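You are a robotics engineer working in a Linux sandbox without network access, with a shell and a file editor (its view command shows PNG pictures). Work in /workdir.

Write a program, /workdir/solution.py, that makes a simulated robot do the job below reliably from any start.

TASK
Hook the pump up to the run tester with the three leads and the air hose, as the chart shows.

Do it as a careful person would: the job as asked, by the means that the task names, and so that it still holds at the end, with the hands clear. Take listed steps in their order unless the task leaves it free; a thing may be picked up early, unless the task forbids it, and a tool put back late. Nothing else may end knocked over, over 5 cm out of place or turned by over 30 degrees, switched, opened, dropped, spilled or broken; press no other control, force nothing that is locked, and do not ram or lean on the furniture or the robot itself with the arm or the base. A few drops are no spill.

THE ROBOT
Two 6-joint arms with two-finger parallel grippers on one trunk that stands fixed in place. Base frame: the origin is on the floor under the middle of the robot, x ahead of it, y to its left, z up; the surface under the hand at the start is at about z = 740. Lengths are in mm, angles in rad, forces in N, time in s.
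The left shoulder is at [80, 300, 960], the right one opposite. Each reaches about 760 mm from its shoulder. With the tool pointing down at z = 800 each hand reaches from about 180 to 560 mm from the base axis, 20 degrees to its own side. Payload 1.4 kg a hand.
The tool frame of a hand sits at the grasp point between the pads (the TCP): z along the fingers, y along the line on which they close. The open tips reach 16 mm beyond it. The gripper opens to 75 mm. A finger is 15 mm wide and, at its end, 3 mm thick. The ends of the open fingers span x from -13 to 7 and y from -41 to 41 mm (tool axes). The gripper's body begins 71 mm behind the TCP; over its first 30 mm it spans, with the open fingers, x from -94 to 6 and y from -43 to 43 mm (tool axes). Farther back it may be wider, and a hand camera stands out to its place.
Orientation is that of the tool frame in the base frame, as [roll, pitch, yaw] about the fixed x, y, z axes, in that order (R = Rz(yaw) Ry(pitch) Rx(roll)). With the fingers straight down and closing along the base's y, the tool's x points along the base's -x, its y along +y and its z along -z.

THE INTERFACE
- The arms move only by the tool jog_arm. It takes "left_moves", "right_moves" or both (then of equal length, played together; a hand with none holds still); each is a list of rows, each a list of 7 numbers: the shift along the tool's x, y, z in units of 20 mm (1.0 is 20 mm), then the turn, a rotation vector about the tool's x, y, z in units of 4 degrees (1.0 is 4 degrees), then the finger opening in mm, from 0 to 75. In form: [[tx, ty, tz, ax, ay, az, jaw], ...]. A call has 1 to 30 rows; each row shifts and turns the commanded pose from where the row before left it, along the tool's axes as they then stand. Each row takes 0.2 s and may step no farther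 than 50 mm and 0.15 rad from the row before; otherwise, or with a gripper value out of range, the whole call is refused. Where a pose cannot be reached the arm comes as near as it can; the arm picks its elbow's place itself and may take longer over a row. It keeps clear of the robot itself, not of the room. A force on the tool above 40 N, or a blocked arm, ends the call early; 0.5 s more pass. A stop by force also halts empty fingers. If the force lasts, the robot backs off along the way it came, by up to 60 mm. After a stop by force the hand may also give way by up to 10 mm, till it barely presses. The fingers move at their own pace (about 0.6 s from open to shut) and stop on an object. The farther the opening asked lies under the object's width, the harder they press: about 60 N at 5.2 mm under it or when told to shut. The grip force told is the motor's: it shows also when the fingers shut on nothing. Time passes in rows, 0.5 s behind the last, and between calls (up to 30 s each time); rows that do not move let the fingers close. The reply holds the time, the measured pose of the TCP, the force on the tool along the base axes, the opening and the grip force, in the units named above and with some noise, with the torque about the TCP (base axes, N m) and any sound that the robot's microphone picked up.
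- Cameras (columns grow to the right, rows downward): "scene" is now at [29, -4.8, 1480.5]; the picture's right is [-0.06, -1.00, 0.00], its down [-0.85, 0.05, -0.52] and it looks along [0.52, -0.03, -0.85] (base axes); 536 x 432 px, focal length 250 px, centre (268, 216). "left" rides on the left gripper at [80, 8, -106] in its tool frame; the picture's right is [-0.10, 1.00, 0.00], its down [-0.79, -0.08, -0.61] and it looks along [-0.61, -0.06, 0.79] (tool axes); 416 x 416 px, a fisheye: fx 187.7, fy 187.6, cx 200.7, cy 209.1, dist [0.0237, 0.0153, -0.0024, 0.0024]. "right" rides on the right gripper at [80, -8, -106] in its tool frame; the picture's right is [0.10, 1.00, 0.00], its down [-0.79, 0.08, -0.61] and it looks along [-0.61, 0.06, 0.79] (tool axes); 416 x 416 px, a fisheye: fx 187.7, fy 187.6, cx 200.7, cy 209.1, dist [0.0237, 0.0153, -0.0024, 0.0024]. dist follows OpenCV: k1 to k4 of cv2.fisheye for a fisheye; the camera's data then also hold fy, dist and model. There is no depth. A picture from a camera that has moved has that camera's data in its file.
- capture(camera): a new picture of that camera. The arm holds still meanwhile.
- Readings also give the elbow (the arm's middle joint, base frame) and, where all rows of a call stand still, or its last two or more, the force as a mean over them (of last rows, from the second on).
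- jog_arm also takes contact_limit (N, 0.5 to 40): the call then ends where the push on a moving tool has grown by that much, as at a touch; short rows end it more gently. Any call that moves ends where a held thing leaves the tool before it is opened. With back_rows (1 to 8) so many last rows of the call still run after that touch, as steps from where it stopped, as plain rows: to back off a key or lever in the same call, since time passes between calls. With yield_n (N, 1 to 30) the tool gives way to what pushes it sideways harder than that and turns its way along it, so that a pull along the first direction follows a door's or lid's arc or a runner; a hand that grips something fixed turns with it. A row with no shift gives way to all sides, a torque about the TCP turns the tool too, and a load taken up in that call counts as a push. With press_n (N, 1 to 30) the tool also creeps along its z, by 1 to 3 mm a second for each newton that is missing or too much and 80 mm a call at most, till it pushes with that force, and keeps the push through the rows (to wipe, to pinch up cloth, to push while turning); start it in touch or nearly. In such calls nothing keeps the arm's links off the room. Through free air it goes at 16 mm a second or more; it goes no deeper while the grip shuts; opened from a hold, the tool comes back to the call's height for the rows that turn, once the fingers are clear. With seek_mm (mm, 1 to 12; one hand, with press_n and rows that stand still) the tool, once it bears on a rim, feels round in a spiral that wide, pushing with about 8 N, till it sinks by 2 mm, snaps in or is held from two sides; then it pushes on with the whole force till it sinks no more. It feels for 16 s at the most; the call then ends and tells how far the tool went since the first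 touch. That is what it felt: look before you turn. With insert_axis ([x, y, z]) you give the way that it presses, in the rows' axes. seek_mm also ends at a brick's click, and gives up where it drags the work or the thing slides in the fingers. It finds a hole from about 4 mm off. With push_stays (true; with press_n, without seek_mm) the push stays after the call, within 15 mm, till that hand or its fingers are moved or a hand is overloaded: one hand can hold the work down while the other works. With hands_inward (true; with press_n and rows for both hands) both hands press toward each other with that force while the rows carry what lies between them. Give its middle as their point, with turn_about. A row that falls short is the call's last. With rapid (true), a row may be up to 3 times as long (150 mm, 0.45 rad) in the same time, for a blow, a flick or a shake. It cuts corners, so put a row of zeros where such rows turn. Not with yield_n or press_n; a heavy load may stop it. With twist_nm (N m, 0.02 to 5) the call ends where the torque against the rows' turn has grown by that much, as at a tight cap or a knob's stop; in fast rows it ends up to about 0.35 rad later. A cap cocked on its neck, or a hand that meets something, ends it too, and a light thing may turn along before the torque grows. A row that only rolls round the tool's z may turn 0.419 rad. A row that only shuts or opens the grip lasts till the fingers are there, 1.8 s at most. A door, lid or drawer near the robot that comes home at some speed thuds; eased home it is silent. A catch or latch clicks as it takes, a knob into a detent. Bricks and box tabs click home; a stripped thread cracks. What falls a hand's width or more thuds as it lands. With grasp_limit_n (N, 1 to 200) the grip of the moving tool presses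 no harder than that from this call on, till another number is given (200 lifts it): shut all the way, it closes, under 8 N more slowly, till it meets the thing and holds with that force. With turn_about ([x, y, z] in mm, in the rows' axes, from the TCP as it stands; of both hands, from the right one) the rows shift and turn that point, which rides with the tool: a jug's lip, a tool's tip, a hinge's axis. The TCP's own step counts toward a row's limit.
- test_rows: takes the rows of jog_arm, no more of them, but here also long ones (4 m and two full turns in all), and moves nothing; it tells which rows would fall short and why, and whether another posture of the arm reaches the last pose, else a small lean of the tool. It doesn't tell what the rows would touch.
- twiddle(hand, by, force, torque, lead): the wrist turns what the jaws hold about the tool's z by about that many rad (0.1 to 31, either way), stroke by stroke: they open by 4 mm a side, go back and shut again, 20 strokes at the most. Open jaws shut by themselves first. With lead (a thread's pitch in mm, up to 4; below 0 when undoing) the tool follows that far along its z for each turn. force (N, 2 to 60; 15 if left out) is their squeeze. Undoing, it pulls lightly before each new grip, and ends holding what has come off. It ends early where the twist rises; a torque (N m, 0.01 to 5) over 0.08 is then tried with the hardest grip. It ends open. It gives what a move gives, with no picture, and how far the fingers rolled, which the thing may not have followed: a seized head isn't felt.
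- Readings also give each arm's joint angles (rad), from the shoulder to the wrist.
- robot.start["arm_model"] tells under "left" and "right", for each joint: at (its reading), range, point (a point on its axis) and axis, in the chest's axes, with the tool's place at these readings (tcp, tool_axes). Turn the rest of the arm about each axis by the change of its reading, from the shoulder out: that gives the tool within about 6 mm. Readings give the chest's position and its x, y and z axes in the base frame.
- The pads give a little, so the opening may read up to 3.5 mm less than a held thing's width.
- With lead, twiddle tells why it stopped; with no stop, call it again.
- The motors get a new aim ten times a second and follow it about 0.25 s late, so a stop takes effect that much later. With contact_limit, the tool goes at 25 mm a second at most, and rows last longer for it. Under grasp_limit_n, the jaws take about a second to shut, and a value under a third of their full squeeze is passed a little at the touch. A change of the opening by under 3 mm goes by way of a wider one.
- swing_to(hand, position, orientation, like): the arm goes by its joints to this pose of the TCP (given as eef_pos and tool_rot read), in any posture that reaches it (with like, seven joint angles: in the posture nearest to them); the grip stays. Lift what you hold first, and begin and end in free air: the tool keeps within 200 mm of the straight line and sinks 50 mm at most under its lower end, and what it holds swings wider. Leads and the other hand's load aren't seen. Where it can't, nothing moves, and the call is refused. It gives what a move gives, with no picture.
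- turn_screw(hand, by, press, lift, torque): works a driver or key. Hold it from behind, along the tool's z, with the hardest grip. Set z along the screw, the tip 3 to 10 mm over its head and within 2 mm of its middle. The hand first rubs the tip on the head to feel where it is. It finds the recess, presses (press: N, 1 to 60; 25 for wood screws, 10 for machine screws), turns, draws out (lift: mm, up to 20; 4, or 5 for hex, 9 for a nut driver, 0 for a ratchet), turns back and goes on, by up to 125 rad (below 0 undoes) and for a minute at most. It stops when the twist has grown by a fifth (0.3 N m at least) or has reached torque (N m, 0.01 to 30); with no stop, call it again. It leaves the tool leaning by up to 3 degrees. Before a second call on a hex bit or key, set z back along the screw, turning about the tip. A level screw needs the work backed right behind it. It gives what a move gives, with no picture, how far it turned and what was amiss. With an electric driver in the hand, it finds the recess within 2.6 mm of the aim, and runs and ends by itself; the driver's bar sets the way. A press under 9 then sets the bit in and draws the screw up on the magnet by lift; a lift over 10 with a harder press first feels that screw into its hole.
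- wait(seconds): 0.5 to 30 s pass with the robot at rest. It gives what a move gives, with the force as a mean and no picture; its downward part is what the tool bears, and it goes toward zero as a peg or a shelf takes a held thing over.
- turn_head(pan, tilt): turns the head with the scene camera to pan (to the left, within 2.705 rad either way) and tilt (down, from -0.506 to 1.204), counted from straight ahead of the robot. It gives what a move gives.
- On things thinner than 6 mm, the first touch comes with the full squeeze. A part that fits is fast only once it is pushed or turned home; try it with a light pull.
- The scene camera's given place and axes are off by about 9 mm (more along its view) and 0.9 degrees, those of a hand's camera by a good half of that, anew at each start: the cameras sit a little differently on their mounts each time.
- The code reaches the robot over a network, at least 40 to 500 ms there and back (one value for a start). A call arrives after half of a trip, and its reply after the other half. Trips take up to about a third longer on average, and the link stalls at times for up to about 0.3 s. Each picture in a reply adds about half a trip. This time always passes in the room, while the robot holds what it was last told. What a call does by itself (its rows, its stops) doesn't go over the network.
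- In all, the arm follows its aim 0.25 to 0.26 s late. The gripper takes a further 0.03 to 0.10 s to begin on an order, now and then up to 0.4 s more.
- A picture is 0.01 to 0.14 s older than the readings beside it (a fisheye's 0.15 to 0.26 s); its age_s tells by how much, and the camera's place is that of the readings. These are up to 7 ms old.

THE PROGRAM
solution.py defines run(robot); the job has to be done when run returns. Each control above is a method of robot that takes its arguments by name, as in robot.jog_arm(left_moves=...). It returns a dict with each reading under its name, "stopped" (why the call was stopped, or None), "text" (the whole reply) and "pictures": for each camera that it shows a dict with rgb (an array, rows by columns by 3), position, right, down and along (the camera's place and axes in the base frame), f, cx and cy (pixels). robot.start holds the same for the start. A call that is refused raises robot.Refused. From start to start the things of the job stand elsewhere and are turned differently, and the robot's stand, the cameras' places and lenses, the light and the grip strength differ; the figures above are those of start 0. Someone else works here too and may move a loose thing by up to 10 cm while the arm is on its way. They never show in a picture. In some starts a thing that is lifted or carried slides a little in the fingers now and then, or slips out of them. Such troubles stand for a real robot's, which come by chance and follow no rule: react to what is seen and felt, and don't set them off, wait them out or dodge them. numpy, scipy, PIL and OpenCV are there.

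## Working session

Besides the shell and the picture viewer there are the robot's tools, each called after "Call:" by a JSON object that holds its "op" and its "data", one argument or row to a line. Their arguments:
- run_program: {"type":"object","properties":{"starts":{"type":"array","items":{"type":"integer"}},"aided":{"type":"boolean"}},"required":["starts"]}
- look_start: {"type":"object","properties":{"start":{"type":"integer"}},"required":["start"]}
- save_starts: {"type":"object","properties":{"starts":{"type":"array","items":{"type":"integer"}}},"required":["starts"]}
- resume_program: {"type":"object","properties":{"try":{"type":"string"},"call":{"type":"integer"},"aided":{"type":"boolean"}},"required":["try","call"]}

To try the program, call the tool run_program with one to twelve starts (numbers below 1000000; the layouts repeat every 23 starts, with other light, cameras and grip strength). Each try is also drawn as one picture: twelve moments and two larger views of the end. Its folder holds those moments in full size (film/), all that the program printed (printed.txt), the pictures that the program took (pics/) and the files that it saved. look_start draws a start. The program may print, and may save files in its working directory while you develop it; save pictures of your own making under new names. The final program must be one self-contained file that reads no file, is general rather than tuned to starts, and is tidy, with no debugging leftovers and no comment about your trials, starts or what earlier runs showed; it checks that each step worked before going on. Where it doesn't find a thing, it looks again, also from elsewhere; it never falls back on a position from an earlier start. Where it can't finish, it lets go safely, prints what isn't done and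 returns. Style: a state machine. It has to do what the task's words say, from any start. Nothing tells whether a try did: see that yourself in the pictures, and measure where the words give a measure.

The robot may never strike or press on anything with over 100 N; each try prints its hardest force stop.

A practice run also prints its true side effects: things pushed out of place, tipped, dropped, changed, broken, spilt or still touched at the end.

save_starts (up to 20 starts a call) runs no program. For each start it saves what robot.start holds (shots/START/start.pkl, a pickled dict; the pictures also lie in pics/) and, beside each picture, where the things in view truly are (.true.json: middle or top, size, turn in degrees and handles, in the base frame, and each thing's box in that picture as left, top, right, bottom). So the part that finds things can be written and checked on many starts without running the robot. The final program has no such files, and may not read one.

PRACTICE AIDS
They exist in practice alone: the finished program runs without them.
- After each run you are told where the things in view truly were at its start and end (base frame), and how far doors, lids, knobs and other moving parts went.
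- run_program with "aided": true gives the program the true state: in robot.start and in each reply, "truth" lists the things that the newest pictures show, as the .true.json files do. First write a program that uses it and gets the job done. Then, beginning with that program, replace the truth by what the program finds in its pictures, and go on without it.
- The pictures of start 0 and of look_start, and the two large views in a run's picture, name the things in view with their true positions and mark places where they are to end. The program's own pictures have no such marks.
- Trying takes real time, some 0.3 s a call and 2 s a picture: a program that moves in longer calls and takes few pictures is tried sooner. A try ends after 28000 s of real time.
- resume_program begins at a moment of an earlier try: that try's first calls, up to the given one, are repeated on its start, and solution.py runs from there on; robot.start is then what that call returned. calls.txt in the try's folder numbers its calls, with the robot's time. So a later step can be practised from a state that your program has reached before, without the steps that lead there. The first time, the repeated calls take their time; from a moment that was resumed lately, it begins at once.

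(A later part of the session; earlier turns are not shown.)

Call:
{"op": "run_program", "data": {
  "starts": [1,2,3,4,5,6,7,8,9,10,11,12],
  "aided": true
}}

```text
start 1: the program ran to its end; ended at 39 s after 27 calls; force stops 0; side effects: none; picture: runs/004_start1/film.png
truly, at the start (base frame, mm): red test lead middle [458.0, 363.0, 743.0]; red plug middle [410.0, 228.0, 746.0], turned -11.0 degrees; red plug middle [453.0, 220.0, 746.0], turned -11.0 degrees; blue test lead middle [412.0, -260.0, 743.0]; blue plug middle [344.0, -134.0, 746.0], turned 19.0 degrees; blue plug middle [386.0, -120.0, 746.0], turned 19.0 degrees; purple test lead middle [467.0, 535.0, 743.0]; purple plug middle [459.0, 392.0, 746.0], turned 1.0 degrees; purple plug middle [503.0, 396.0, 746.0], turned 6.0 degrees; yellow air hose middle [382.0, -113.0, 745.0]; hose plug middle [331.0, 21.0, 747.0], turned 12.0 degrees; hose plug middle [374.0, 30.0, 747.0], turned 12.0 degrees; finished twin pump middle [587.0, 272.0, 859.0], turned -90.0 degrees; hook-up chart middle [788.0, 231.0, 948.0], turned -90.0 degrees
truly, at the end (base frame, mm): red test lead middle [458.0, 363.0, 743.0]; red plug middle [410.0, 228.0, 746.0], turned -11.0 degrees; red plug middle [453.0, 220.0, 746.0], turned -11.0 degrees; blue test lead middle [412.0, -260.0, 743.0]; blue plug middle [344.0, -134.0, 746.0], turned 19.0 degrees; blue plug middle [386.0, -120.0, 746.0], turned 19.0 degrees; purple test lead middle [467.0, 535.0, 743.0]; purple plug middle [459.0, 392.0, 746.0], turned 1.0 degrees; purple plug middle [503.0, 396.0, 746.0], turned 6.0 degrees; yellow air hose middle [382.0, -113.0, 745.0]; hose plug middle [331.0, 21.0, 747.0], turned 12.0 degrees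; hose plug middle [374.0, 30.0, 747.0], turned 12.0 degrees
left t 1.1 p [394.3 300.1 946.4] err [ 0.6 -0.2 -3.6] [ 0.09  0.4  -0.03] None F [-3.7, 0.5, -1.5] jaw 75.0 0.1 []
left t 3.6 p [ 238.1  480.4 1029. ] err [-1.9  0.4 -1. ] [0.61 0.52 0.09] None F [0.2, -1.0, -2.1] jaw 75.0 0.0 []
right t 4.9 p [ 396.5 -296.7  947.7] err [-1.4  1.2 -2.3] [0.32 0.63 0.43] None F [-3.7, -0.6, -2.3] jaw 75.2 0.0 []
right t 7.4 p [ 240.9 -481.6 1028.9] err [ 0.9 -1.6 -1.1] [ 0.09  0.4  -0.02] None F [-1.7, 1.5, -2.0] jaw 75.2 0.1 []
plate 512.0 297.0
left t 10.3 p [382.4 297.4 932.7] err [0.4 0.4 2.7] [ 0.16  0.01 -0.3 ] None F [-0.3, 0.3, 1.1] jaw 75.0 0.0 []
left t 11.7 p [444.2 298.2 882.3] err [2.2 1.2 2.3] [ 0.12 -0.12  0.08] None F [0.0, -0.5, 2.6] jaw 75.0 0.2 []
left t 13.1 p [470.4 298.7 850.2] err [-1.6  1.7  0.2] [0.19 0.4  0.06] None F [-3.3, -0.2, 1.4] jaw 75.0 0.1 []
left t 14.7 p [470.8 342.7 830.5] err [-1.2  0.7  0.5] [ 0.07 -0.45  0.26] None F [-1.0, 0.1, 0.5] jaw 75.0 0.2 []
left t 16.6 p [470.8 252.6 810.7] err [-1.2  0.6  0.7] [ 0.08 -0.31 -0.45] None F [-1.5, 0.0, 0.9] jaw 75.0 0.0 []
left t 18.8 p [385.6 297.6 931. ] err [3.6 0.6 1. ] [ 0.16 -0.39  0.34] None F [2.4, -0.8, 0.2] jaw 75.0 0.0 []
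left t 21.3 p [ 241.3  479.9 1029.3] err [ 1.3 -0.1 -0.7] [-0.21 -0.11  0.21] None F [-2.2, -1.7, -2.3] jaw 75.0 0.1 []
right t 25.6 p [382.1  13.8 930.6] err [ 0.1 -3.2  0.6] [ 0.07  0.24 -0.15] None F [-2.5, -3.8, -1.5] jaw 75.2 0.1 []
right t 26.9 p [441.3  18.5 884.3] err [-0.7  1.5  4.3] [ 0.68 -0.01  0.47] None F [-0.1, -1.3, -0.3] jaw 75.2 0.2 []
right t 28.4 p [473.1  16.5 852.3] err [ 1.1 -0.5  2.3] [ 0.05  0.11 -0.13] None F [-1.6, -2.5, 1.0] jaw 75.2 0.0 []
right t 30.0 p [472.8 -26.2 833.2] err [0.8 1.8 3.2] [ 0.16 -0.62  0.1 ] None F [0.0, 0.2, -0.8] jaw 75.2 0.1 []
right t 32.0 p [474.2  59.5 813. ] err [ 2.2 -2.5  3. ] [-0.18 -0.37 -0.01] None F [-4.1, -5.8, 0.0] jaw 75.2 0.1 []
right t 34.2 p [385.3  15.8 929.3] err [ 3.3 -1.2 -0.7] [0.33 0.18 0.19] None F [1.2, 0.9, 0.8] jaw 75.2 0.1 []
right t 38.5 p [ 241.7 -478.6 1028.6] err [ 1.7  1.4 -1.4] [-0.09 -0.4  -0.03] None F [-2.9, 1.6, -1.9] jaw 75.2 0.1 []

start 2: the program ran to its end; ended at 35 s after 27 calls; force stops 0; side effects: none; picture: runs/004_start2/film.png
truly, at the start (base frame, mm): red test lead middle [409.0, 288.0, 743.0]; red plug middle [362.0, 153.0, 746.0], turned -10.0 degrees; red plug middle [406.0, 145.0, 746.0], turned -10.0 degrees; blue test lead middle [499.0, -249.0, 743.0]; blue plug middle [470.0, -120.0, 746.0], turned 21.0 degrees; blue plug middle [511.0, -105.0, 746.0], turned 21.0 degrees; purple test lead middle [434.0, 371.0, 744.0]; purple plug middle [430.0, 227.0, 746.0], turned 6.0 degrees; purple plug middle [475.0, 234.0, 746.0], turned 4.0 degrees; yellow air hose middle [402.0, -256.0, 744.0]; hose plug middle [349.0, -123.0, 747.0], turned 13.0 degrees; hose plug middle [392.0, -113.0, 747.0], turned 13.0 degrees
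truly, at the end (base frame, mm): red test lead middle [409.0, 288.0, 743.0]; red plug middle [362.0, 153.0, 746.0], turned -10.0 degrees; red plug middle [406.0, 145.0, 746.0], turned -10.0 degrees; blue test lead middle [499.0, -249.0, 743.0]; blue plug middle [470.0, -120.0, 746.0], turned 21.0 degrees; blue plug middle [511.0, -105.0, 746.0], turned 21.0 degrees; purple test lead middle [434.0, 371.0, 744.0]; purple plug middle [430.0, 227.0, 746.0], turned 6.0 degrees; purple plug middle [475.0, 234.0, 746.0], turned 4.0 degrees; yellow air hose middle [402.0, -256.0, 744.0]; hose plug middle [349.0, -123.0, 747.0], turned 13.0 degrees; hose plug middle [392.0, -113.0, 747.0], turned 13.0 degrees
left t 0.8 p [ 254.9  465.2 1033.2] err [-0.4 -0.3  0. ] [0.32 0.   0.21] None F [-1.0, -0.4, -0.4] jaw 74.7 0.1 []
left t 1.7 p [ 240.4  480.6 1029.6] err [ 0.4  0.6 -0.4] [0.09 0.4  0.21] None F [2.2, 2.3, 1.8] jaw 74.7 0.1 []
right t 3.0 p [ 397.5 -301.9  946.3] err [-0.1  0.  -3.7] [-0.21  0.69 -0.03] None F [0.0, -0.1, -0.2] jaw 75.0 0.0 []
right t 5.4 p [ 239.2 -481.9 1028.4] err [-0.8 -1.9 -1.6] [-0.09  0.63 -0.21] None F [-0.7, 1.2, -1.2] jaw 75.0 0.1 []
plate 546.0 154.0
left t 9.0 p [414.5 154.3 929.1] err [-1.5  0.3 -0.9] [-0.29  0.12 -0.15] None F [-1.7, 1.5, -0.2] jaw 74.7 0.0 []
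left t 10.3 p [476.8 151.5 881.9] err [ 0.8 -2.5  1.9] [-0.25 -0.29 -0.04] None F [-2.8, 1.3, 0.9] jaw 74.7 0.0 []
left t 11.6 p [503.7 154.  850. ] err [-2.3  0.   0. ] [0.12 0.17 0.26] None F [-1.9, 0.7, -0.6] jaw 74.7 0.0 []
left t 13.1 p [505.  199.4 830.9] err [-1.   0.4  0.9] [ 0.07 -0.34  0.38] None F [-4.7, 1.3, 0.3] jaw 74.7 0.0 []
left t 14.8 p [502.9 112.4 811.9] err [-3.1  3.4  1.9] [0.18 0.15 0.31] None F [-5.1, 2.3, -0.8] jaw 74.7 0.0 []
left t 17.0 p [416.9 153.6 930. ] err [ 0.9 -0.4  0. ] [-0.55 -0.22  0.14] None F [1.8, -1.5, -0.5] jaw 74.7 0.0 []
left t 20.2 p [ 240.5  478.6 1029.3] err [ 0.5 -1.4 -0.7] [ 0.09 -0.11  0.21] None F [-1.7, -1.9, -1.5] jaw 74.7 0.1 []
right t 23.7 p [ 414.  -127.9  928.1] err [-2.  -1.9 -1.9] [ 0.03  0.18 -0.07] None F [-3.1, -1.5, 0.1] jaw 75.0 0.2 []
right t 25.0 p [ 476.9 -124.4  881.8] err [0.9 1.6 1.8] [ 0.41 -0.41  0.39] None F [1.3, -0.1, 1.9] jaw 75.0 0.0 []
right t 26.4 p [ 504.6 -124.9  850.4] err [-1.4  1.1  0.4] [-0.05 -0.23  0.07] None F [-1.9, -0.8, -0.9] jaw 75.0 0.1 []
right t 27.9 p [ 505.  -169.8  831.4] err [-1.   1.2  1.4] [-0.07 -0.39 -0.15] None F [1.1, 0.0, -0.2] jaw 75.0 0.0 []
right t 29.7 p [ 500.3 -102.1  819.5] err [ -5.7 -21.1   9.5] [-3.21  0.63 -2.78] None F [-11.4, -4.4, 6.5] jaw 75.0 0.1 []
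right t 31.9 p [ 418.4 -125.7  930.2] err [2.4 0.3 0.2] [ 0.24 -0.22 -0.17] None F [1.9, 0.4, 0.1] jaw 75.0 0.0 []
right t 35.3 p [ 238.3 -479.4 1028.5] err [-1.7  0.6 -1.5] [-0.03 -0.4  -0.09] None F [-1.8, 1.7, -1.6] jaw 75.0 0.0 []

start 3: the program ran to its end; ended at 34 s after 27 calls; force stops 1, the hardest at 40 N; side effects: none; picture: runs/004_start3/film.png
truly, at the start (base frame, mm): red test lead middle [386.0, 404.0, 743.0]; red plug middle [388.0, 261.0, 746.0], turned 9.0 degrees; red plug middle [431.0, 268.0, 746.0], turned 9.0 degrees; blue test lead middle [397.0, -277.0, 743.0]; blue plug middle [342.0, -152.0, 746.0], turned 38.0 degrees; blue plug middle [382.0, -136.0, 746.0], turned 11.0 degrees; purple test lead middle [469.0, 252.0, 743.0]; purple plug middle [427.0, 114.0, 746.0], turned -8.0 degrees; purple plug middle [471.0, 108.0, 746.0], turned -8.0 degrees; yellow air hose middle [396.0, -328.0, 746.0]; hose plug middle [462.0, -200.0, 748.0], turned -41.0 degrees; hose plug middle [497.0, -227.0, 747.0], turned -36.0 degrees; finished twin pump middle [587.0, 122.0, 859.0], turned -90.0 degrees
truly, at the end (base frame, mm): red test lead middle [386.0, 404.0, 743.0]; red plug middle [388.0, 261.0, 746.0], turned 9.0 degrees; red plug middle [431.0, 268.0, 746.0], turned 9.0 degrees; blue test lead middle [397.0, -277.0, 743.0]; blue plug middle [342.0, -152.0, 746.0], turned 38.0 degrees; blue plug middle [382.0, -136.0, 746.0], turned 11.0 degrees; purple test lead middle [469.0, 252.0, 743.0]; purple plug middle [427.0, 114.0, 746.0], turned -8.0 degrees; purple plug middle [471.0, 108.0, 746.0], turned -8.0 degrees; yellow air hose middle [396.0, -328.0, 746.0]; hose plug middle [462.0, -200.0, 748.0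], turned -41.0 degrees; hose plug middle [497.0, -227.0, 747.0], turned -36.0 degrees
left t 1.2 p [395.5 300.1 947. ] err [-1.  -0.1 -3. ] [ 0.21  0.4  -0.21] None F [-1.1, -0.9, -0.7] jaw 75.0 0.1 []
left t 3.6 p [ 239.4  481.6 1028.3] err [-0.6  1.6 -1.7] [0.38 0.69 0.2 ] None F [-0.9, -1.4, -1.1] jaw 75.0 0.2 []
right t 4.8 p [ 397.7 -301.6  946.8] err [-0.4 -0.5 -3.2] [ 0.09  0.52 -0.03] None F [-1.3, 0.2, -1.3] jaw 75.0 0.1 []
right t 7.1 p [ 238.9 -480.6 1027.2] err [-1.1 -0.6 -2.8] [-0.21  0.57 -0.09] None F [0.1, 0.5, -0.7] jaw 75.0 0.1 []
plate 536.0 136.0
left t 10.7 p [404.8 137.5 930.2] err [-1.2  1.5  0.2] [ 0.25  0.52 -0.4 ] None F [-0.7, 1.3, 0.1] jaw 75.0 0.0 []
left t 11.9 p [465.9 133.5 882.9] err [-0.1 -2.5  2.9] [-0.45 -0.18 -0.43] None F [-0.1, -0.2, 1.3] jaw 75.0 0.1 []
left t 12.9 p [493.9 136.5 850.9] err [-2.1  0.5  0.9] [0.12 0.11 0.26] None F [-2.3, 0.8, 1.3] jaw 75.0 0.1 []
left t 14.2 p [495.7 180.  831.4] err [-0.3 -1.   1.4] [-0.02 -0.22  0.36] None F [-2.7, 0.5, 0.1] jaw 75.0 0.1 []
left t 15.8 p [495.4  90.3 811.4] err [-0.6 -0.7  1.4] [-0.18  0.03 -0.13] None F [-3.3, 1.8, 0.0] jaw 75.0 0.0 []
left t 17.7 p [407.9 133.9 931.1] err [ 1.9 -2.1  1.1] [-0.38  0.06 -0.28] None F [1.3, 0.2, 0.0] jaw 75.0 0.0 []
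left t 21.1 p [ 240.7  478.6 1029.1] err [ 0.7 -1.4 -0.9] [-0.38 -0.34 -0.09] None F [-1.2, -1.8, -1.6] jaw 75.0 0.0 []
right t 24.2 p [ 404.5 -145.8  929.8] err [-1.5 -1.8 -0.2] [0.16 0.24 0.16] None F [-2.3, -2.1, -0.8] jaw 75.0 0.0 []
right t 25.4 p [ 465.9 -143.2  883. ] err [-0.1  0.8  3. ] [ 0.64 -0.12 -0.09] None F [-0.4, -0.6, 1.5] jaw 75.0 0.0 []
right t 26.5 p [ 495.4 -144.4  851.5] err [-0.6 -0.4  1.5] [ 0.12 -0.   -0.21] None F [-3.1, -0.8, 1.0] jaw 75.0 0.1 []
right t 27.8 p [ 495.5 -188.9  831.5] err [-0.5  0.1  1.5] [ 0.37 -0.39 -0.06] None F [-2.9, -0.4, 0.3] jaw 75.0 0.1 []
right t 29.3 p [ 494.9 -132.1  821.2] err [ -1.1 -33.1  11.2] [-0.97 -3.29 -0.97] stopped in row 4 (right hand): the force on the tool passed its limit at 40 N (the readings are from after the stop); the commanded pose is now the measured one F [1.6, 0.2, -0.1] jaw 75.0 0.0 []
right t 31.1 p [ 407.1 -145.1  927.8] err [ 1.1 -1.1 -2.2] [ 0.16  0.41 -0.07] None F [3.6, 2.2, 0.4] jaw 75.0 0.1 []
right t 34.3 p [ 239.6 -478.6 1027.5] err [-0.4  1.4 -2.5] [ 0.32 -0.29 -0.09] None F [-0.2, 1.3, -1.9] jaw 75.0 0.0 []

start 4: the program ran to its end; ended at 39 s after 27 calls; force stops 3, the hardest at 40 N; side effects: none; picture: runs/004_start4/film.png
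truly, at the start (base frame, mm): red test lead middle [351.0, 255.0, 743.0]; red plug middle [331.0, 128.0, 746.0], turned -22.0 degrees; red plug middle [372.0, 111.0, 746.0], turned -22.0 degrees; blue test lead middle [302.0, -324.0, 743.0]; blue plug middle [250.0, -190.0, 746.0], turned 14.0 degrees; blue plug middle [294.0, -181.0, 746.0], turned 11.0 degrees; purple test lead middle [403.0, 365.0, 743.0]; purple plug middle [371.0, 225.0, 746.0], turned -4.0 degrees; purple plug middle [415.0, 222.0, 746.0], turned -4.0 degrees; yellow air hose middle [306.0, -252.0, 746.0]; hose plug middle [289.0, -109.0, 747.0], turned -5.0 degrees; hose plug middle [335.0, -114.0, 747.0], turned -2.0 degrees; finished twin pump middle [537.0, 122.0, 859.0], turned -90.0 degrees; hook-up chart middle [784.0, -67.0, 948.0], turned -93.0 degrees
truly, at the end (base frame, mm): red test lead middle [351.0, 255.0, 743.0]; red plug middle [331.0, 128.0, 746.0], turned -22.0 degrees; red plug middle [372.0, 111.0, 746.0], turned -22.0 degrees; blue test lead middle [302.0, -324.0, 743.0]; blue plug middle [250.0, -190.0, 746.0], turned 14.0 degrees; blue plug middle [294.0, -181.0, 746.0], turned 11.0 degrees; purple test lead middle [403.0, 365.0, 743.0]; purple plug middle [371.0, 225.0, 746.0], turned -4.0 degrees; purple plug middle [415.0, 222.0, 746.0], turned -4.0 degrees; yellow air hose middle [306.0, -252.0, 746.0]; hose plug middle [289.0, -109.0, 747.0], turned -5.0 degrees; hose plug middle [335.0, -114.0, 747.0], turned -2.0 degrees
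2 0.1 []
left t 4.1 p [ 237.4  478.6 1029.8] err [-2.6 -1.4 -0.2] [ 0.21  0.29 -0.09] None F [1.4, 1.4, 1.1] jaw 75.2 0.0 []
right t 5.4 p [ 397.1 -299.7  946. ] err [ 0.1 -0.2 -4. ] [-0.15  0.52  0.21] None F [-0.1, 0.6, -1.6] jaw 75.1 0.1 []
right t 8.0 p [ 238.9 -483.3 1028.8] err [-1.1 -3.3 -1.2] [-0.32  0.46 -0.2 ] None F [-1.2, 1.2, -2.1] jaw 75.1 0.0 []
plate 514.0 134.0
left t 11.6 p [380.7 137.4 927.8] err [-3.3  3.4 -2.2] [ 0.34  0.58 -0.16] None F [-0.5, 0.5, 0.9] jaw 75.2 0.2 []
left t 12.9 p [442.8 132.4 879.7] err [-1.2 -1.6 -0.3] [-0.51 -0.29 -0.41] None F [1.2, -0.8, 1.1] jaw 75.2 0.2 []
left t 14.6 p [471.5 134.  848.5] err [-2.5  0.  -1.5] [-0.12 -0.12 -0.08] None F [-2.7, 1.4, 0.2] jaw 75.2 0.1 []
left t 16.2 p [474.  151.7 847. ] err [  0.  -27.3  17. ] [-3.83 -2.01 -3.01] None F [-10.9, -5.3, 11.5] jaw 74.4 0.1 []
left t 18.0 p [475.4 135.3 856.1] err [ 1.4 46.3 46.1] [ 4.6  -1.68  5.79] None F [-20.1, 18.5, 21.7] jaw 72.9 0.2 []
left t 20.2 p [388.1 134.7 929.8] err [ 4.1  0.7 -0.2] [-0.55 -0.17 -0.14] None F [1.2, 0.3, -1.2] jaw 75.1 0.1 []
left t 23.5 p [ 238.7  477.7 1030.5] err [-1.3 -2.3  0.5] [0.03 0.11 0.21] None F [-1.9, -2.4, -2.4] jaw 75.1 0.0 []
right t 26.8 p [ 382.3 -147.6  929.2] err [-1.7 -1.6 -0.8] [-0.16  0.24  0.13] None F [-0.8, -1.5, -0.7] jaw 75.1 0.0 []
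right t 28.1 p [ 447.2 -143.8  881.9] err [3.2 2.2 1.9] [0.42 0.22 0.21] None F [-0.7, 0.6, 0.8] jaw 75.1 0.1 []
right t 29.8 p [ 464.8 -145.1  853.3] err [-9.2  0.9  3.3] [-0.25  0.8  -0.03] stopped in row 2 (right hand): the force on the tool passed its limit at 40 N (the readings are from after the stop); the commanded pose is now the measured one F [0.0, -1.0, -0.7] jaw 75.1 0.0 []
right t 31.7 p [ 462.  -160.4  850.1] err [-12.   30.6  20.1] [3.8  0.03 3.91] stopped in row 3 (right hand): the force on the tool passed its limit at 40 N (the readings are from after the stop); the commanded pose is now the measured one F [-0.5, -0.5, 0.0] jaw 75.1 0.0 []
right t 33.3 p [ 456.7 -144.4  834.1] err [-17.3 -43.4  24.1] [-1.07 -3.13  0.5 ] stopped in row 3 (right hand): the force on the tool passed its limit at 40 N (the readings are from after the stop); the commanded pose is now the measured one F [-0.2, 1.1, -0.3] jaw 75.1 0.0 []
right t 35.4 p [ 386.3 -142.1  929. ] err [ 2.3  3.9 -1. ] [ 0.98 -0.8   0.52] None F [2.1, 0.7, 0.2] jaw 75.1 0.0 []
right t 38.7 p [ 244.2 -480.4 1021.9] err [ 4.2 -0.4 -8.1] [ 0.89 -0.8  -0.03] None F [-1.6, 1.7, -0.9] jaw 75.1 0.0 []

start 5: the program ran to its end; ended at 38 s after 27 calls; force stops 0; side effects: none; picture: runs/004_start5/film.png
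truly, at the start (base frame, mm): red test lead middle [363.0, 390.0, 743.0]; red plug middle [359.0, 246.0, 746.0], turned 7.0 degrees; red plug middle [403.0, 253.0, 746.0], turned 8.0 degrees; blue test lead middle [505.0, -187.0, 743.0]; blue plug middle [477.0, -47.0, 746.0], turned 2.0 degrees; blue plug middle [521.0, -45.0, 746.0], turned 2.0 degrees; purple test lead middle [392.0, 481.0, 744.0]; purple plug middle [447.0, 349.0, 746.0], turned 25.0 degrees; purple plug middle [484.0, 372.0, 746.0], turned 33.0 degrees; yellow air hose middle [417.0, -166.0, 744.0]; hose plug middle [339.0, -47.0, 747.0], turned 26.0 degrees; hose plug middle [379.0, -27.0, 747.0], turned 25.0 degrees; finished twin pump middle [587.0, 222.0, 859.0], turned -90.0 degrees
truly, at the end (base frame, mm): red test lead middle [363.0, 390.0, 743.0]; red plug middle [359.0, 246.0, 746.0], turned 7.0 degrees; red plug middle [403.0, 253.0, 746.0], turned 8.0 degrees; blue test lead middle [505.0, -187.0, 743.0]; blue plug middle [477.0, -47.0, 746.0], turned 2.0 degrees; blue plug middle [521.0, -45.0, 746.0], turned 2.0 degrees; purple test lead middle [392.0, 481.0, 744.0]; purple plug middle [447.0, 349.0, 746.0], turned 25.0 degrees; purple plug middle [484.0, 372.0, 746.0], turned 33.0 degrees; yellow air hose middle [417.0, -166.0, 744.0]; hose plug middle [339.0, -47.0, 747.0], turned 26.0 degrees; hose plug middle [379.0, -27.0, 747.0], turned 25.0 degrees
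left t 0.9 p [ 274.4  188.4 1034. ] err [-0.3  0.2 -0.2] [-0.32  0.   -0.21] None F [-0.8, 0.6, -1.0] jaw 74.9 0.1 []
left t 3.6 p [ 236.   482.6 1028.5] err [-4.   2.6 -1.5] [0.61 0.8  0.09] None F [0.5, -0.5, 0.8] jaw 74.9 0.1 []
right t 4.9 p [ 394.  -302.8  946.4] err [ 0.2 -0.8 -3.6] [-0.03  0.57 -0.09] None F [-2.8, 0.3, -2.4] jaw 75.2 0.1 []
right t 7.4 p [ 237.7 -480.2 1027.8] err [-2.3 -0.2 -2.2] [-0.32  0.8  -0.09] None F [0.1, 0.7, -1.2] jaw 75.2 0.1 []
plate 530.0 247.0
left t 10.5 p [400.5 247.2 933.1] err [0.5 0.2 3.1] [-0.38  0.01  0.  ] None F [2.5, 0.8, 1.8] jaw 74.9 0.0 []
left t 11.8 p [462.1 243.8 881.7] err [ 2.1 -3.2  1.7] [-0.41 -0.12 -0.21] None F [-0.9, -0.5, 1.5] jaw 74.9 0.0 []
left t 13.1 p [489.2 244.2 850.7] err [-0.8 -2.8  0.7] [-0.12  0.28  0.21] None F [-1.6, -0.2, 1.9] jaw 74.9 0.1 []
left t 14.8 p [490.3 289.3 833.4] err [ 0.3 -2.7  3.4] [ 0.07 -0.22  0.15] None F [-4.3, -0.1, 1.2] jaw 74.9 0.1 []
left t 16.5 p [488.  199.7 812.3] err [-2.  -2.3  2.3] [-0.28 -0.37 -0.37] None F [-2.5, 1.7, 0.5] jaw 74.9 0.0 []
left t 18.7 p [403.6 247.1 931.5] err [3.6 0.1 1.5] [-0.07 -0.22  0.26] None F [1.4, -0.5, 0.1] jaw 74.9 0.1 []
left t 21.4 p [ 239.9  477.6 1029.1] err [-0.1 -2.4 -0.9] [ 0.03 -0.11  0.21] None F [0.8, 0.6, 0.2] jaw 74.9 0.0 []
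right t 25.6 p [401.  -35.2 927.6] err [ 1.  -2.2 -2.4] [-0.16  0.52  0.07] None F [0.5, -0.2, 0.8] jaw 75.2 0.1 []
right t 26.9 p [462.1 -32.  881.9] err [2.1 1.  1.9] [ 0.18 -0.    0.23] None F [-2.3, -1.7, -0.5] jaw 75.2 0.1 []
right t 28.3 p [490.1 -34.6 849.2] err [ 0.1 -1.6 -0.8] [-0.35  0.17 -0.  ] None F [-2.3, -1.7, 1.3] jaw 75.2 0.0 []
right t 30.0 p [490.6 -78.1 830.8] err [ 0.6 -0.1  0.8] [ 0.24 -0.22  0.  ] None F [-2.4, -1.4, -0.2] jaw 75.2 0.0 []
right t 31.8 p [489.3   9.8 809.7] err [-0.7 -2.2 -0.3] [-0.08 -0.02 -0.08] None F [-4.3, -3.8, 0.5] jaw 75.2 0.0 []
right t 34.0 p [401.6 -31.4 930.2] err [1.6 1.6 0.2] [0.07 0.01 0.15] None F [2.3, 1.3, 0.1] jaw 75.2 0.0 []
right t 38.1 p [ 239.6 -477.8 1031.5] err [-0.4  2.2  1.5] [ 0.09 -0.29  0.09] None F [-0.5, 1.4, -0.7] jaw 75.2 0.1 []

start 6: the program ran to its end; ended at 40 s after 27 calls; force stops 2, the hardest at 40 N; side effects: none; picture: runs/004_start6/film.png
truly, at the start (base frame, mm): red test lead middle [346.0, 257.0, 743.0]; red plug middle [376.0, 117.0, 746.0], turned 21.0 degrees; red plug middle [417.0, 133.0, 746.0], turned 21.0 degrees; blue test lead middle [374.0, -310.0, 743.0]; blue plug middle [304.0, -179.0, 746.0], turned 22.0 degrees; blue plug middle [344.0, -177.0, 746.0], turned 23.0 degrees; purple test lead middle [414.0, 360.0, 743.0]; purple plug middle [402.0, 217.0, 746.0], turned 4.0 degrees; purple plug middle [446.0, 220.0, 746.0], turned 4.0 degrees; yellow air hose middle [400.0, -221.0, 745.0]; hose plug middle [342.0, -92.0, 747.0], turned 15.0 degrees; hose plug middle [385.0, -78.0, 747.0], turned 15.0 degrees; finished twin pump middle [537.0, 172.0, 859.0], turned -90.0 degrees
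truly, at the end (base frame, mm): red test lead middle [346.0, 257.0, 743.0]; red plug middle [376.0, 117.0, 746.0], turned 21.0 degrees; red plug middle [417.0, 133.0, 746.0], turned 21.0 degrees; blue test lead middle [374.0, -310.0, 743.0]; blue plug middle [304.0, -179.0, 746.0], turned 22.0 degrees; blue plug middle [344.0, -177.0, 746.0], turned 23.0 degrees; purple test lead middle [414.0, 360.0, 743.0]; purple plug middle [402.0, 217.0, 746.0], turned 4.0 degrees; purple plug middle [446.0, 220.0, 746.0], turned 4.0 degrees; yellow air hose middle [400.0, -221.0, 745.0]; hose plug middle [342.0, -92.0, 747.0], turned 15.0 degrees; hose plug middle [385.0, -78.0, 747.0], turned 15.0 degrees
left t 0.9 p [ 275.1  191.2 1033.7] err [-0.4  0.7 -0.3] [0.21 0.11 0.09] None F [0.3, 2.0, -1.0] jaw 74.8 0.0 []
left t 3.7 p [ 239.5  479.7 1031.8] err [-0.5 -0.3  1.8] [0.72 0.63 0.09] None F [-1.2, -1.5, -2.4] jaw 74.8 0.1 []
right t 5.1 p [ 396.4 -299.4  947.1] err [-1.   0.1 -2.9] [-0.21  0.63  0.02] None F [-4.0, -0.4, -2.4] jaw 74.9 0.2 []
right t 7.7 p [ 239.8 -481.9 1027.1] err [-0.2 -1.9 -2.9] [-0.03  0.57 -0.03] None F [-2.3, 2.9, -3.0] jaw 74.9 0.1 []
plate 504.0 174.0
left t 11.3 p [375.3 172.1 932.2] err [ 1.3 -1.9  2.2] [-0.07 -0.11 -0.26] None F [0.0, 0.6, 0.7] jaw 74.8 0.1 []
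left t 12.7 p [435.5 169.6 882.5] err [ 1.5 -4.4  2.5] [-0.68 -0.12 -0.36] None F [0.1, 0.1, 1.2] jaw 74.8 0.0 []
left t 14.3 p [462.6 172.7 850. ] err [-1.4 -1.3  0. ] [-0.18  0.17  0.  ] None F [-5.9, 1.7, 2.6] jaw 74.8 0.1 []
left t 16.1 p [463.6 180.6 854.4] err [ -0.4 -38.4  24.4] [-5.86 -1.9  -4.77] None F [-12.1, -6.6, 12.2] jaw 74.4 0.0 []
left t 18.3 p [469.  159.9 857.6] err [ 5.  30.9 47.6] [ 2.15 -2.67  3.88] stopped in row 4 (left hand): the force on the tool passed its limit at 40 N (the readings are from after the stop); the commanded pose is now the measured one F [-1.2, 0.7, 2.8] jaw 74.6 0.1 []
left t 20.5 p [378.3 171.9 922.9] err [ 4.3 -2.1 -7.1] [-1.28 -0.92 -0.21] None F [1.2, -0.5, 0.9] jaw 74.8 0.0 []
left t 23.7 p [ 243.7  479.5 1017.8] err [  3.7  -0.5 -12.2] [-1.18 -1.09 -0.27] None F [-2.9, -2.5, -2.8] jaw 74.8 0.0 []
right t 27.3 p [ 372.4 -109.3  925.4] err [-1.6 -3.3 -4.6] [-0.07  0.7   0.03] None F [-2.6, -2.2, -0.9] jaw 74.9 0.1 []
right t 28.8 p [ 433.1 -106.3  877.8] err [-0.9 -0.3 -2.2] [0.35 0.34 0.12] None F [0.6, 1.9, 2.4] jaw 74.9 0.0 []
right t 30.4 p [ 460.8 -109.5  845.8] err [-3.2 -3.5 -4.2] [-0.12  0.4  -0.08] None F [-2.1, -1.5, 0.9] jaw 74.9 0.0 []
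right t 32.2 p [ 460.8 -151.   828. ] err [-3.2  0.  -2. ] [-0.03  0.06  0.18] None F [-2.7, 0.0, 0.1] jaw 74.9 0.1 []
right t 33.9 p [ 452.8 -130.3  824.8] err [-11.2 -69.3  14.8] [-0.79 -4.73  0.87] stopped in row 3 (right hand): the force on the tool passed its limit at 40 N (the readings are from after the stop); the commanded pose is now the measured one F [0.8, 1.0, -0.4] jaw 74.9 0.1 []
right t 36.0 p [ 374.4 -107.   927.7] err [ 0.4 -1.  -2.3] [-0.25  0.18 -0.11] None F [2.4, 1.9, 0.3] jaw 74.9 0.1 []
right t 39.6 p [ 237.6 -477.9 1029.7] err [-2.4  2.1 -0.3] [ 0.03 -0.57 -0.49] None F [2.7, -1.2, 1.1] jaw 74.9 0.1 []

start 7: the program ran to its end; ended at 36 s after 27 calls; force stops 0; side effects: none; picture: runs/004_start7/film.png
truly, at the start (base frame, mm): red test lead middle [357.0, 352.0, 743.0]; red plug middle [308.0, 217.0, 746.0], turned -11.0 degrees; red plug middle [352.0, 209.0, 746.0], turned -11.0 degrees; blue test lead middle [222.0, -190.0, 733.0]; blue plug middle [261.0, -53.0, 746.0], turned -28.0 degrees; blue plug middle [300.0, -74.0, 746.0], turned -28.0 degrees; purple test lead middle [546.0, 463.0, 743.0]; purple plug middle [447.0, 358.0, 746.0], turned -35.0 degrees; purple plug middle [484.0, 334.0, 746.0], turned -34.0 degrees; yellow air hose middle [512.0, -223.0, 744.0]; hose plug middle [464.0, -89.0, 747.0], turned 11.0 degrees; hose plug middle [508.0, -80.0, 747.0], turned 11.0 degrees; finished twin pump middle [587.0, 222.0, 859.0], turned -90.0 degrees
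truly, at the end (base frame, mm): red test lead middle [357.0, 352.0, 743.0]; red plug middle [308.0, 217.0, 746.0], turned -11.0 degrees; red plug middle [352.0, 209.0, 746.0], turned -11.0 degrees; blue test lead middle [222.0, -190.0, 733.0]; blue plug middle [261.0, -53.0, 746.0], turned -28.0 degrees; blue plug middle [300.0, -74.0, 746.0], turned -28.0 degrees; purple test lead middle [546.0, 463.0, 743.0]; purple plug middle [447.0, 358.0, 746.0], turned -35.0 degrees; purple plug middle [484.0, 334.0, 746.0], turned -34.0 degrees; yellow air hose middle [512.0, -223.0, 744.0]; hose plug middle [464.0, -89.0, 747.0], turned 11.0 degrees; hose plug middle [508.0, -80.0, 747.0], turned 11.0 degrees
left t 0.8 p [ 264.2  203.5 1034.3] err [0.1 0.  0. ] [-0.21  0.   -0.03] None F [-0.9, 0.5, -0.7] jaw 75.1 0.0 []
left t 3.5 p [ 238.5  479.2 1031.3] err [-1.5 -0.8  1.3] [0.32 0.4  0.09] None F [0.1, -0.2, -0.6] jaw 75.1 0.0 []
right t 4.8 p [ 396.  -298.7  945.8] err [-1.6 -0.3 -4.2] [ 0.09  0.63 -0.03] None F [-1.9, -1.2, -2.0] jaw 74.8 0.0 []
right t 7.3 p [ 239.7 -482.  1028.1] err [-0.3 -2.  -1.9] [-0.09  0.52 -0.32] None F [-2.1, 1.0, -1.9] jaw 74.8 0.1 []
plate 526.0 247.0
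left t 10.2 p [396.3 246.2 932.4] err [ 0.3 -0.8  2.4] [-0.07 -0.16 -0.26] None F [0.1, -0.4, 1.3] jaw 75.1 0.1 []
left t 11.5 p [455.6 244.8 882.6] err [-0.4 -2.2  2.6] [-0.28 -0.29 -0.31] None F [-0.7, -0.6, 0.9] jaw 75.1 0.2 []
left t 12.7 p [483.7 246.8 849. ] err [-2.3 -0.2 -1. ] [0.02 0.17 0.  ] None F [-2.7, -0.3, 0.5] jaw 75.1 0.1 []
left t 14.2 p [485.2 291.4 831.1] err [-0.8 -0.6  1.1] [-0.07 -0.28  0.26] None F [1.1, -0.6, 0.7] jaw 75.1 0.1 []
left t 16.0 p [485.4 201.5 810. ] err [-0.6 -0.5  0. ] [-0.08 -0.25  0.05] None F [-0.3, 0.6, -1.5] jaw 75.1 0.1 []
left t 18.0 p [397.3 245.9 930.7] err [ 1.3 -1.1  0.7] [-0.07 -0.34  0.03] None F [1.2, -0.4, -0.1] jaw 75.1 0.0 []
left t 20.6 p [ 239.6  476.6 1030.5] err [-0.4 -3.4  0.5] [-0.21 -0.23 -0.21] None F [-3.5, -2.9, -1.9] jaw 75.1 0.0 []
right t 24.7 p [393.6 -33.7 931.5] err [-2.4 -0.7  1.5] [-0.07  0.29  0.26] None F [2.2, 3.0, 0.7] jaw 74.8 0.0 []
right t 25.9 p [455.5 -31.4 886.1] err [-0.5  1.6  6.1] [ 0.31 -0.18  0.24] None F [0.3, -0.2, 1.5] jaw 74.8 0.1 []
right t 27.1 p [484.2 -32.2 851.9] err [-1.8  0.8  1.9] [-0.22 -0.    0.01] None F [-2.5, -2.5, -0.2] jaw 74.8 0.1 []
right t 28.6 p [486.5 -76.  833.5] err [0.5 2.  3.5] [ 0.07 -0.22 -0.03] None F [0.7, 0.8, -0.6] jaw 74.8 0.0 []
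right t 30.2 p [487.   12.6 813. ] err [1.  0.6 3. ] [ 0.18 -0.48 -0.22] None F [-3.5, -3.1, 0.6] jaw 74.8 0.0 []
right t 32.3 p [398.4 -34.3 930.9] err [ 2.4 -1.3  0.9] [0.46 0.01 0.42] None F [1.2, 0.9, 0.0] jaw 74.8 0.0 []
right t 36.3 p [ 240.  -478.2 1030.7] err [0.  1.8 0.7] [ 0.03 -0.11 -0.09] None F [-1.3, 2.0, -2.4] jaw 74.8 0.1 []

start 8: the program ran to its end; ended at 39 s after 27 calls; force stops 0; side effects: none; picture: runs/004_start8/film.png
truly, at the start (base frame, mm): red test lead middle [318.0, 233.0, 743.0]; red plug middle [365.0, 98.0, 746.0], turned 28.0 degrees; red plug middle [404.0, 118.0, 746.0], turned 28.0 degrees; blue test lead middle [338.0, -288.0, 743.0]; blue plug middle [237.0, -187.0, 746.0], turned 36.0 degrees; blue plug middle [272.0, -161.0, 746.0], turned 36.0 degrees; purple test lead middle [391.0, 395.0, 743.0]; purple plug middle [372.0, 253.0, 746.0], turned 1.0 degrees; purple plug middle [416.0, 254.0, 746.0], turned 1.0 degrees; yellow air hose middle [438.0, -213.0, 744.0]; hose plug middle [349.0, -102.0, 747.0], turned 30.0 degrees; hose plug middle [387.0, -80.0, 747.0], turned 30.0 degrees; finished twin pump middle [537.0, 172.0, 859.0], turned -90.0 degrees
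truly, at the end (base frame, mm): red test lead middle [318.0, 233.0, 743.0]; red plug middle [365.0, 98.0, 746.0], turned 28.0 degrees; red plug middle [404.0, 118.0, 746.0], turned 28.0 degrees; blue test lead middle [338.0, -288.0, 743.0]; blue plug middle [237.0, -187.0, 746.0], turned 36.0 degrees; blue plug middle [272.0, -161.0, 746.0], turned 36.0 degrees; purple test lead middle [391.0, 395.0, 743.0]; purple plug middle [372.0, 253.0, 746.0], turned 1.0 degrees; purple plug middle [416.0, 254.0, 746.0], turned 1.0 degrees; yellow air hose middle [438.0, -213.0, 744.0]; hose plug middle [349.0, -102.0, 747.0], turned 30.0 degrees; hose plug middle [387.0, -80.0, 747.0], turned 30.0 degrees
left t 0.9 p [ 232.6  141.9 1034.2] err [ 0.2 -0.1  0. ] [-0.09  0.   -0.32] None F [1.6, -1.2, 2.2] jaw 75.3 0.1 []
left t 4.0 p [ 239.3  479.6 1029.4] err [-0.7 -0.4 -0.6] [ 0.32  0.63 -0.03] None F [-1.0, -2.0, -0.2] jaw 75.3 0.0 []
right t 5.3 p [ 398.9 -301.5  948.6] err [ 0.9 -1.1 -1.4] [ 0.21  0.52 -0.21] None F [-2.8, -0.2, -1.6] jaw 74.7 0.1 []
right t 7.8 p [ 238.6 -480.8 1027.2] err [-1.4 -0.8 -2.8] [ 0.09  0.69 -0.09] None F [0.3, 0.1, -0.7] jaw 74.7 0.0 []
plate 486.0 181.0
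left t 11.4 p [356.  182.1 931.9] err [0.  1.1 1.9] [-0.33  0.01 -0.07] None F [-1.9, 2.7, 0.0] jaw 75.3 0.1 []
left t 12.7 p [415.  180.4 878.6] err [-1.  -0.6 -1.4] [-0.28  0.11 -0.25] None F [-1.4, -0.1, 1.0] jaw 75.3 0.1 []
left t 14.2 p [443.2 180.9 847. ] err [-2.8 -0.1 -3. ] [0.12 0.51 0.08] None F [-2.4, 0.1, 1.8] jaw 75.3 0.1 []
left t 16.0 p [444.9 226.  829.4] err [-1.1  0.  -0.6] [-0.37 -0.28  0.29] None F [-2.6, 0.3, -0.6] jaw 75.3 0.1 []
left t 17.9 p [446.3 138.8 811.5] err [0.3 2.8 1.5] [-0.02  0.03 -0.1 ] None F [-3.6, 2.3, 0.7] jaw 75.3 0.0 []
left t 20.1 p [356.9 180.7 928.7] err [ 0.9 -0.3 -1.3] [-0.55 -0.11 -0.26] None F [1.2, -0.5, -1.0] jaw 75.3 0.0 []
left t 23.2 p [ 238.8  480.3 1028. ] err [-1.2  0.3 -2. ] [-0.09 -0.17 -0.09] None F [-2.2, -1.2, -1.8] jaw 75.3 0.0 []
right t 26.8 p [ 355.2 -101.8  931.2] err [-0.8 -2.8  1.2] [-0.03  0.18  0.18] None F [1.0, 0.6, 0.7] jaw 74.7 0.0 []
right t 28.4 p [414.9 -98.6 882.4] err [-1.1  0.4  2.4] [ 0.44 -0.23  0.26] None F [1.2, 0.1, 2.2] jaw 74.7 0.0 []
right t 29.8 p [445.7 -99.7 851.3] err [-0.3 -0.7  1.3] [ 0.05 -0.23 -0.13] None F [-1.6, -2.4, 0.9] jaw 74.7 0.0 []
right t 31.4 p [ 445.4 -143.3  832. ] err [-0.6  0.7  2. ] [ 0.16 -0.57 -0.19] None F [1.9, 1.7, 0.0] jaw 74.7 0.1 []
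right t 33.3 p [443.2 -62.6 821.8] err [-2.8 -8.6 11.8] [-1.37 -0.2  -0.7 ] None F [-8.2, -4.3, 6.3] jaw 74.7 0.1 []
right t 35.5 p [358.3 -99.1 928.9] err [ 2.3 -0.1 -1.1] [ 0.38 -0.22  0.17] None F [0.9, 1.1, -0.3] jaw 74.7 0.0 []
right t 39.0 p [ 240.3 -480.4 1030.1] err [ 0.3 -0.4  0.1] [ 0.32 -0.29  0.02] None F [-2.6, 2.3, -2.8] jaw 74.7 0.1 []

start 9: the program ran to its end; ended at 35 s after 27 calls; force stops 1, the hardest at 40 N; side effects: none; picture: runs/004_start9/film.png
truly, at the start (base frame, mm): red test lead middle [394.0, 461.0, 743.0]; red plug middle [312.0, 344.0, 746.0], turned -26.0 degrees; red plug middle [352.0, 325.0, 746.0], turned -26.0 degrees; blue test lead middle [305.0, -176.0, 743.0]; blue plug middle [215.0, -65.0, 746.0], turned 30.0 degrees; blue plug middle [253.0, -43.0, 746.0], turned 30.0 degrees; purple test lead middle [546.0, 556.0, 743.0]; purple plug middle [505.0, 419.0, 746.0], turned -8.0 degrees; purple plug middle [549.0, 413.0, 746.0], turned -8.0 degrees; yellow air hose middle [340.0, -221.0, 746.0]; hose plug middle [406.0, -94.0, 748.0], turned -40.0 degrees; hose plug middle [443.0, -120.0, 747.0], turned -36.0 degrees; finished twin pump middle [537.0, 222.0, 859.0], turned -90.0 degrees
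truly, at the end (base frame, mm): red test lead middle [394.0, 461.0, 743.0]; red plug middle [312.0, 344.0, 746.0], turned -26.0 degrees; red plug middle [352.0, 325.0, 746.0], turned -26.0 degrees; blue test lead middle [305.0, -176.0, 743.0]; blue plug middle [215.0, -65.0, 746.0], turned 30.0 degrees; blue plug middle [253.0, -43.0, 746.0], turned 30.0 degrees; purple test lead middle [546.0, 556.0, 743.0]; purple plug middle [505.0, 419.0, 746.0], turned -8.0 degrees; purple plug middle [549.0, 413.0, 746.0], turned -8.0 degrees; yellow air hose middle [340.0, -221.0, 746.0]; hose plug middle [406.0, -94.0, 748.0], turned -40.0 degrees; hose plug middle [443.0, -120.0, 747.0], turned -36.0 degrees
left t 0.8 p [ 275.9  187.  1033.7] err [0.1 0.1 0. ] [-0.09  0.11 -0.21] None F [0.2, 0.8, -1.0] jaw 75.1 0.1 []
left t 3.4 p [ 235.   477.3 1029.9] err [-5.  -2.7 -0.1] [0.38 0.8  0.09] None F [-1.2, -1.4, -0.3] jaw 75.1 0.1 []
right t 4.6 p [ 396.1 -302.1  948.9] err [-0.6 -0.1 -1.1] [-0.21  0.63 -0.03] None F [-4.4, 0.2, -2.1] jaw 75.0 0.0 []
right t 7.0 p [ 238.5 -481.4 1028.3] err [-1.5 -1.4 -1.7] [-0.44  0.57  0.09] None F [-0.4, 1.9, -2.9] jaw 75.0 0.1 []
plate 500.0 228.0
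left t 10.2 p [369.5 228.5 931.3] err [-0.5  0.5  1.3] [ 0.07 -0.11 -0.15] None F [2.8, -0.2, 1.1] jaw 75.1 0.1 []
left t 11.4 p [427.5 226.9 881.9] err [-2.5 -1.1  1.9] [-0.41  0.11  0.02] None F [-1.8, 0.7, -0.1] jaw 75.1 0.1 []
left t 12.6 p [455.5 228.9 847.9] err [-4.5  0.9 -2.1] [0.02 0.51 0.52] None F [-1.3, 1.2, 0.4] jaw 75.1 0.0 []
left t 13.9 p [457.8 272.6 830.7] err [-2.2 -0.4  0.7] [-0.33 -0.39 -0.02] None F [-1.2, -0.1, -0.1] jaw 75.1 0.0 []
left t 15.6 p [457.4 183.3 809.6] err [-2.6  0.3 -0.4] [-0.03 -0.14 -0.22] None F [-0.3, 0.2, 1.7] jaw 75.1 0.0 []
left t 17.6 p [372.7 224.7 931.5] err [ 2.7 -3.3  1.5] [-0.55 -0.62 -0.15] None F [2.7, -1.4, 1.3] jaw 75.1 0.0 []
left t 20.4 p [ 239.6  478.5 1028.9] err [-0.4 -1.5 -1.1] [ 0.02 -0.29  0.21] None F [-2.1, -1.1, -2.1] jaw 75.1 0.0 []
right t 24.2 p [367.5 -53.9 927.6] err [-2.5 -1.9 -2.4] [-0.16  0.41 -0.17] None F [-3.3, -3.8, -0.6] jaw 75.0 0.0 []
right t 25.5 p [429.6 -49.9 882.9] err [-0.4  2.1  2.9] [ 0.68 -0.12  0.47] None F [-2.0, -3.0, 0.6] jaw 75.0 0.1 []
right t 26.6 p [457.6 -51.8 849.9] err [-2.4  0.2 -0.1] [-0.05  0.11 -0.28] None F [-1.8, -1.8, 0.6] jaw 75.0 0.2 []
right t 28.0 p [461.9 -96.5 833.2] err [1.9 0.5 3.2] [ 0.42 -0.62 -0.14] None F [-2.7, -0.1, 0.0] jaw 75.0 0.0 []
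right t 29.4 p [460.6 -67.8 825.5] err [  0.6 -60.8  15.5] [-0.15 -6.78  0.21] stopped in row 3 (right hand): the force on the tool passed its limit at 40 N (the readings are from after the stop); the commanded pose is now the measured one F [2.1, 0.8, -0.3] jaw 75.0 0.0 []
right t 31.1 p [370.8 -49.  925.5] err [ 0.8  3.  -4.5] [-0.16  0.52  0.13] None F [0.7, 1.0, -0.6] jaw 75.0 0.0 []
right t 35.0 p [ 239.9 -481.  1029.9] err [-0.1 -1.  -0.1] [ 0.38 -0.4  -0.26] None F [-1.2, 3.0, -3.8] jaw 75.0 0.1 []

start 10: the program ran to its end; ended at 34 s after 27 calls; force stops 0; side effects: none; picture: runs/004_start10/film.png
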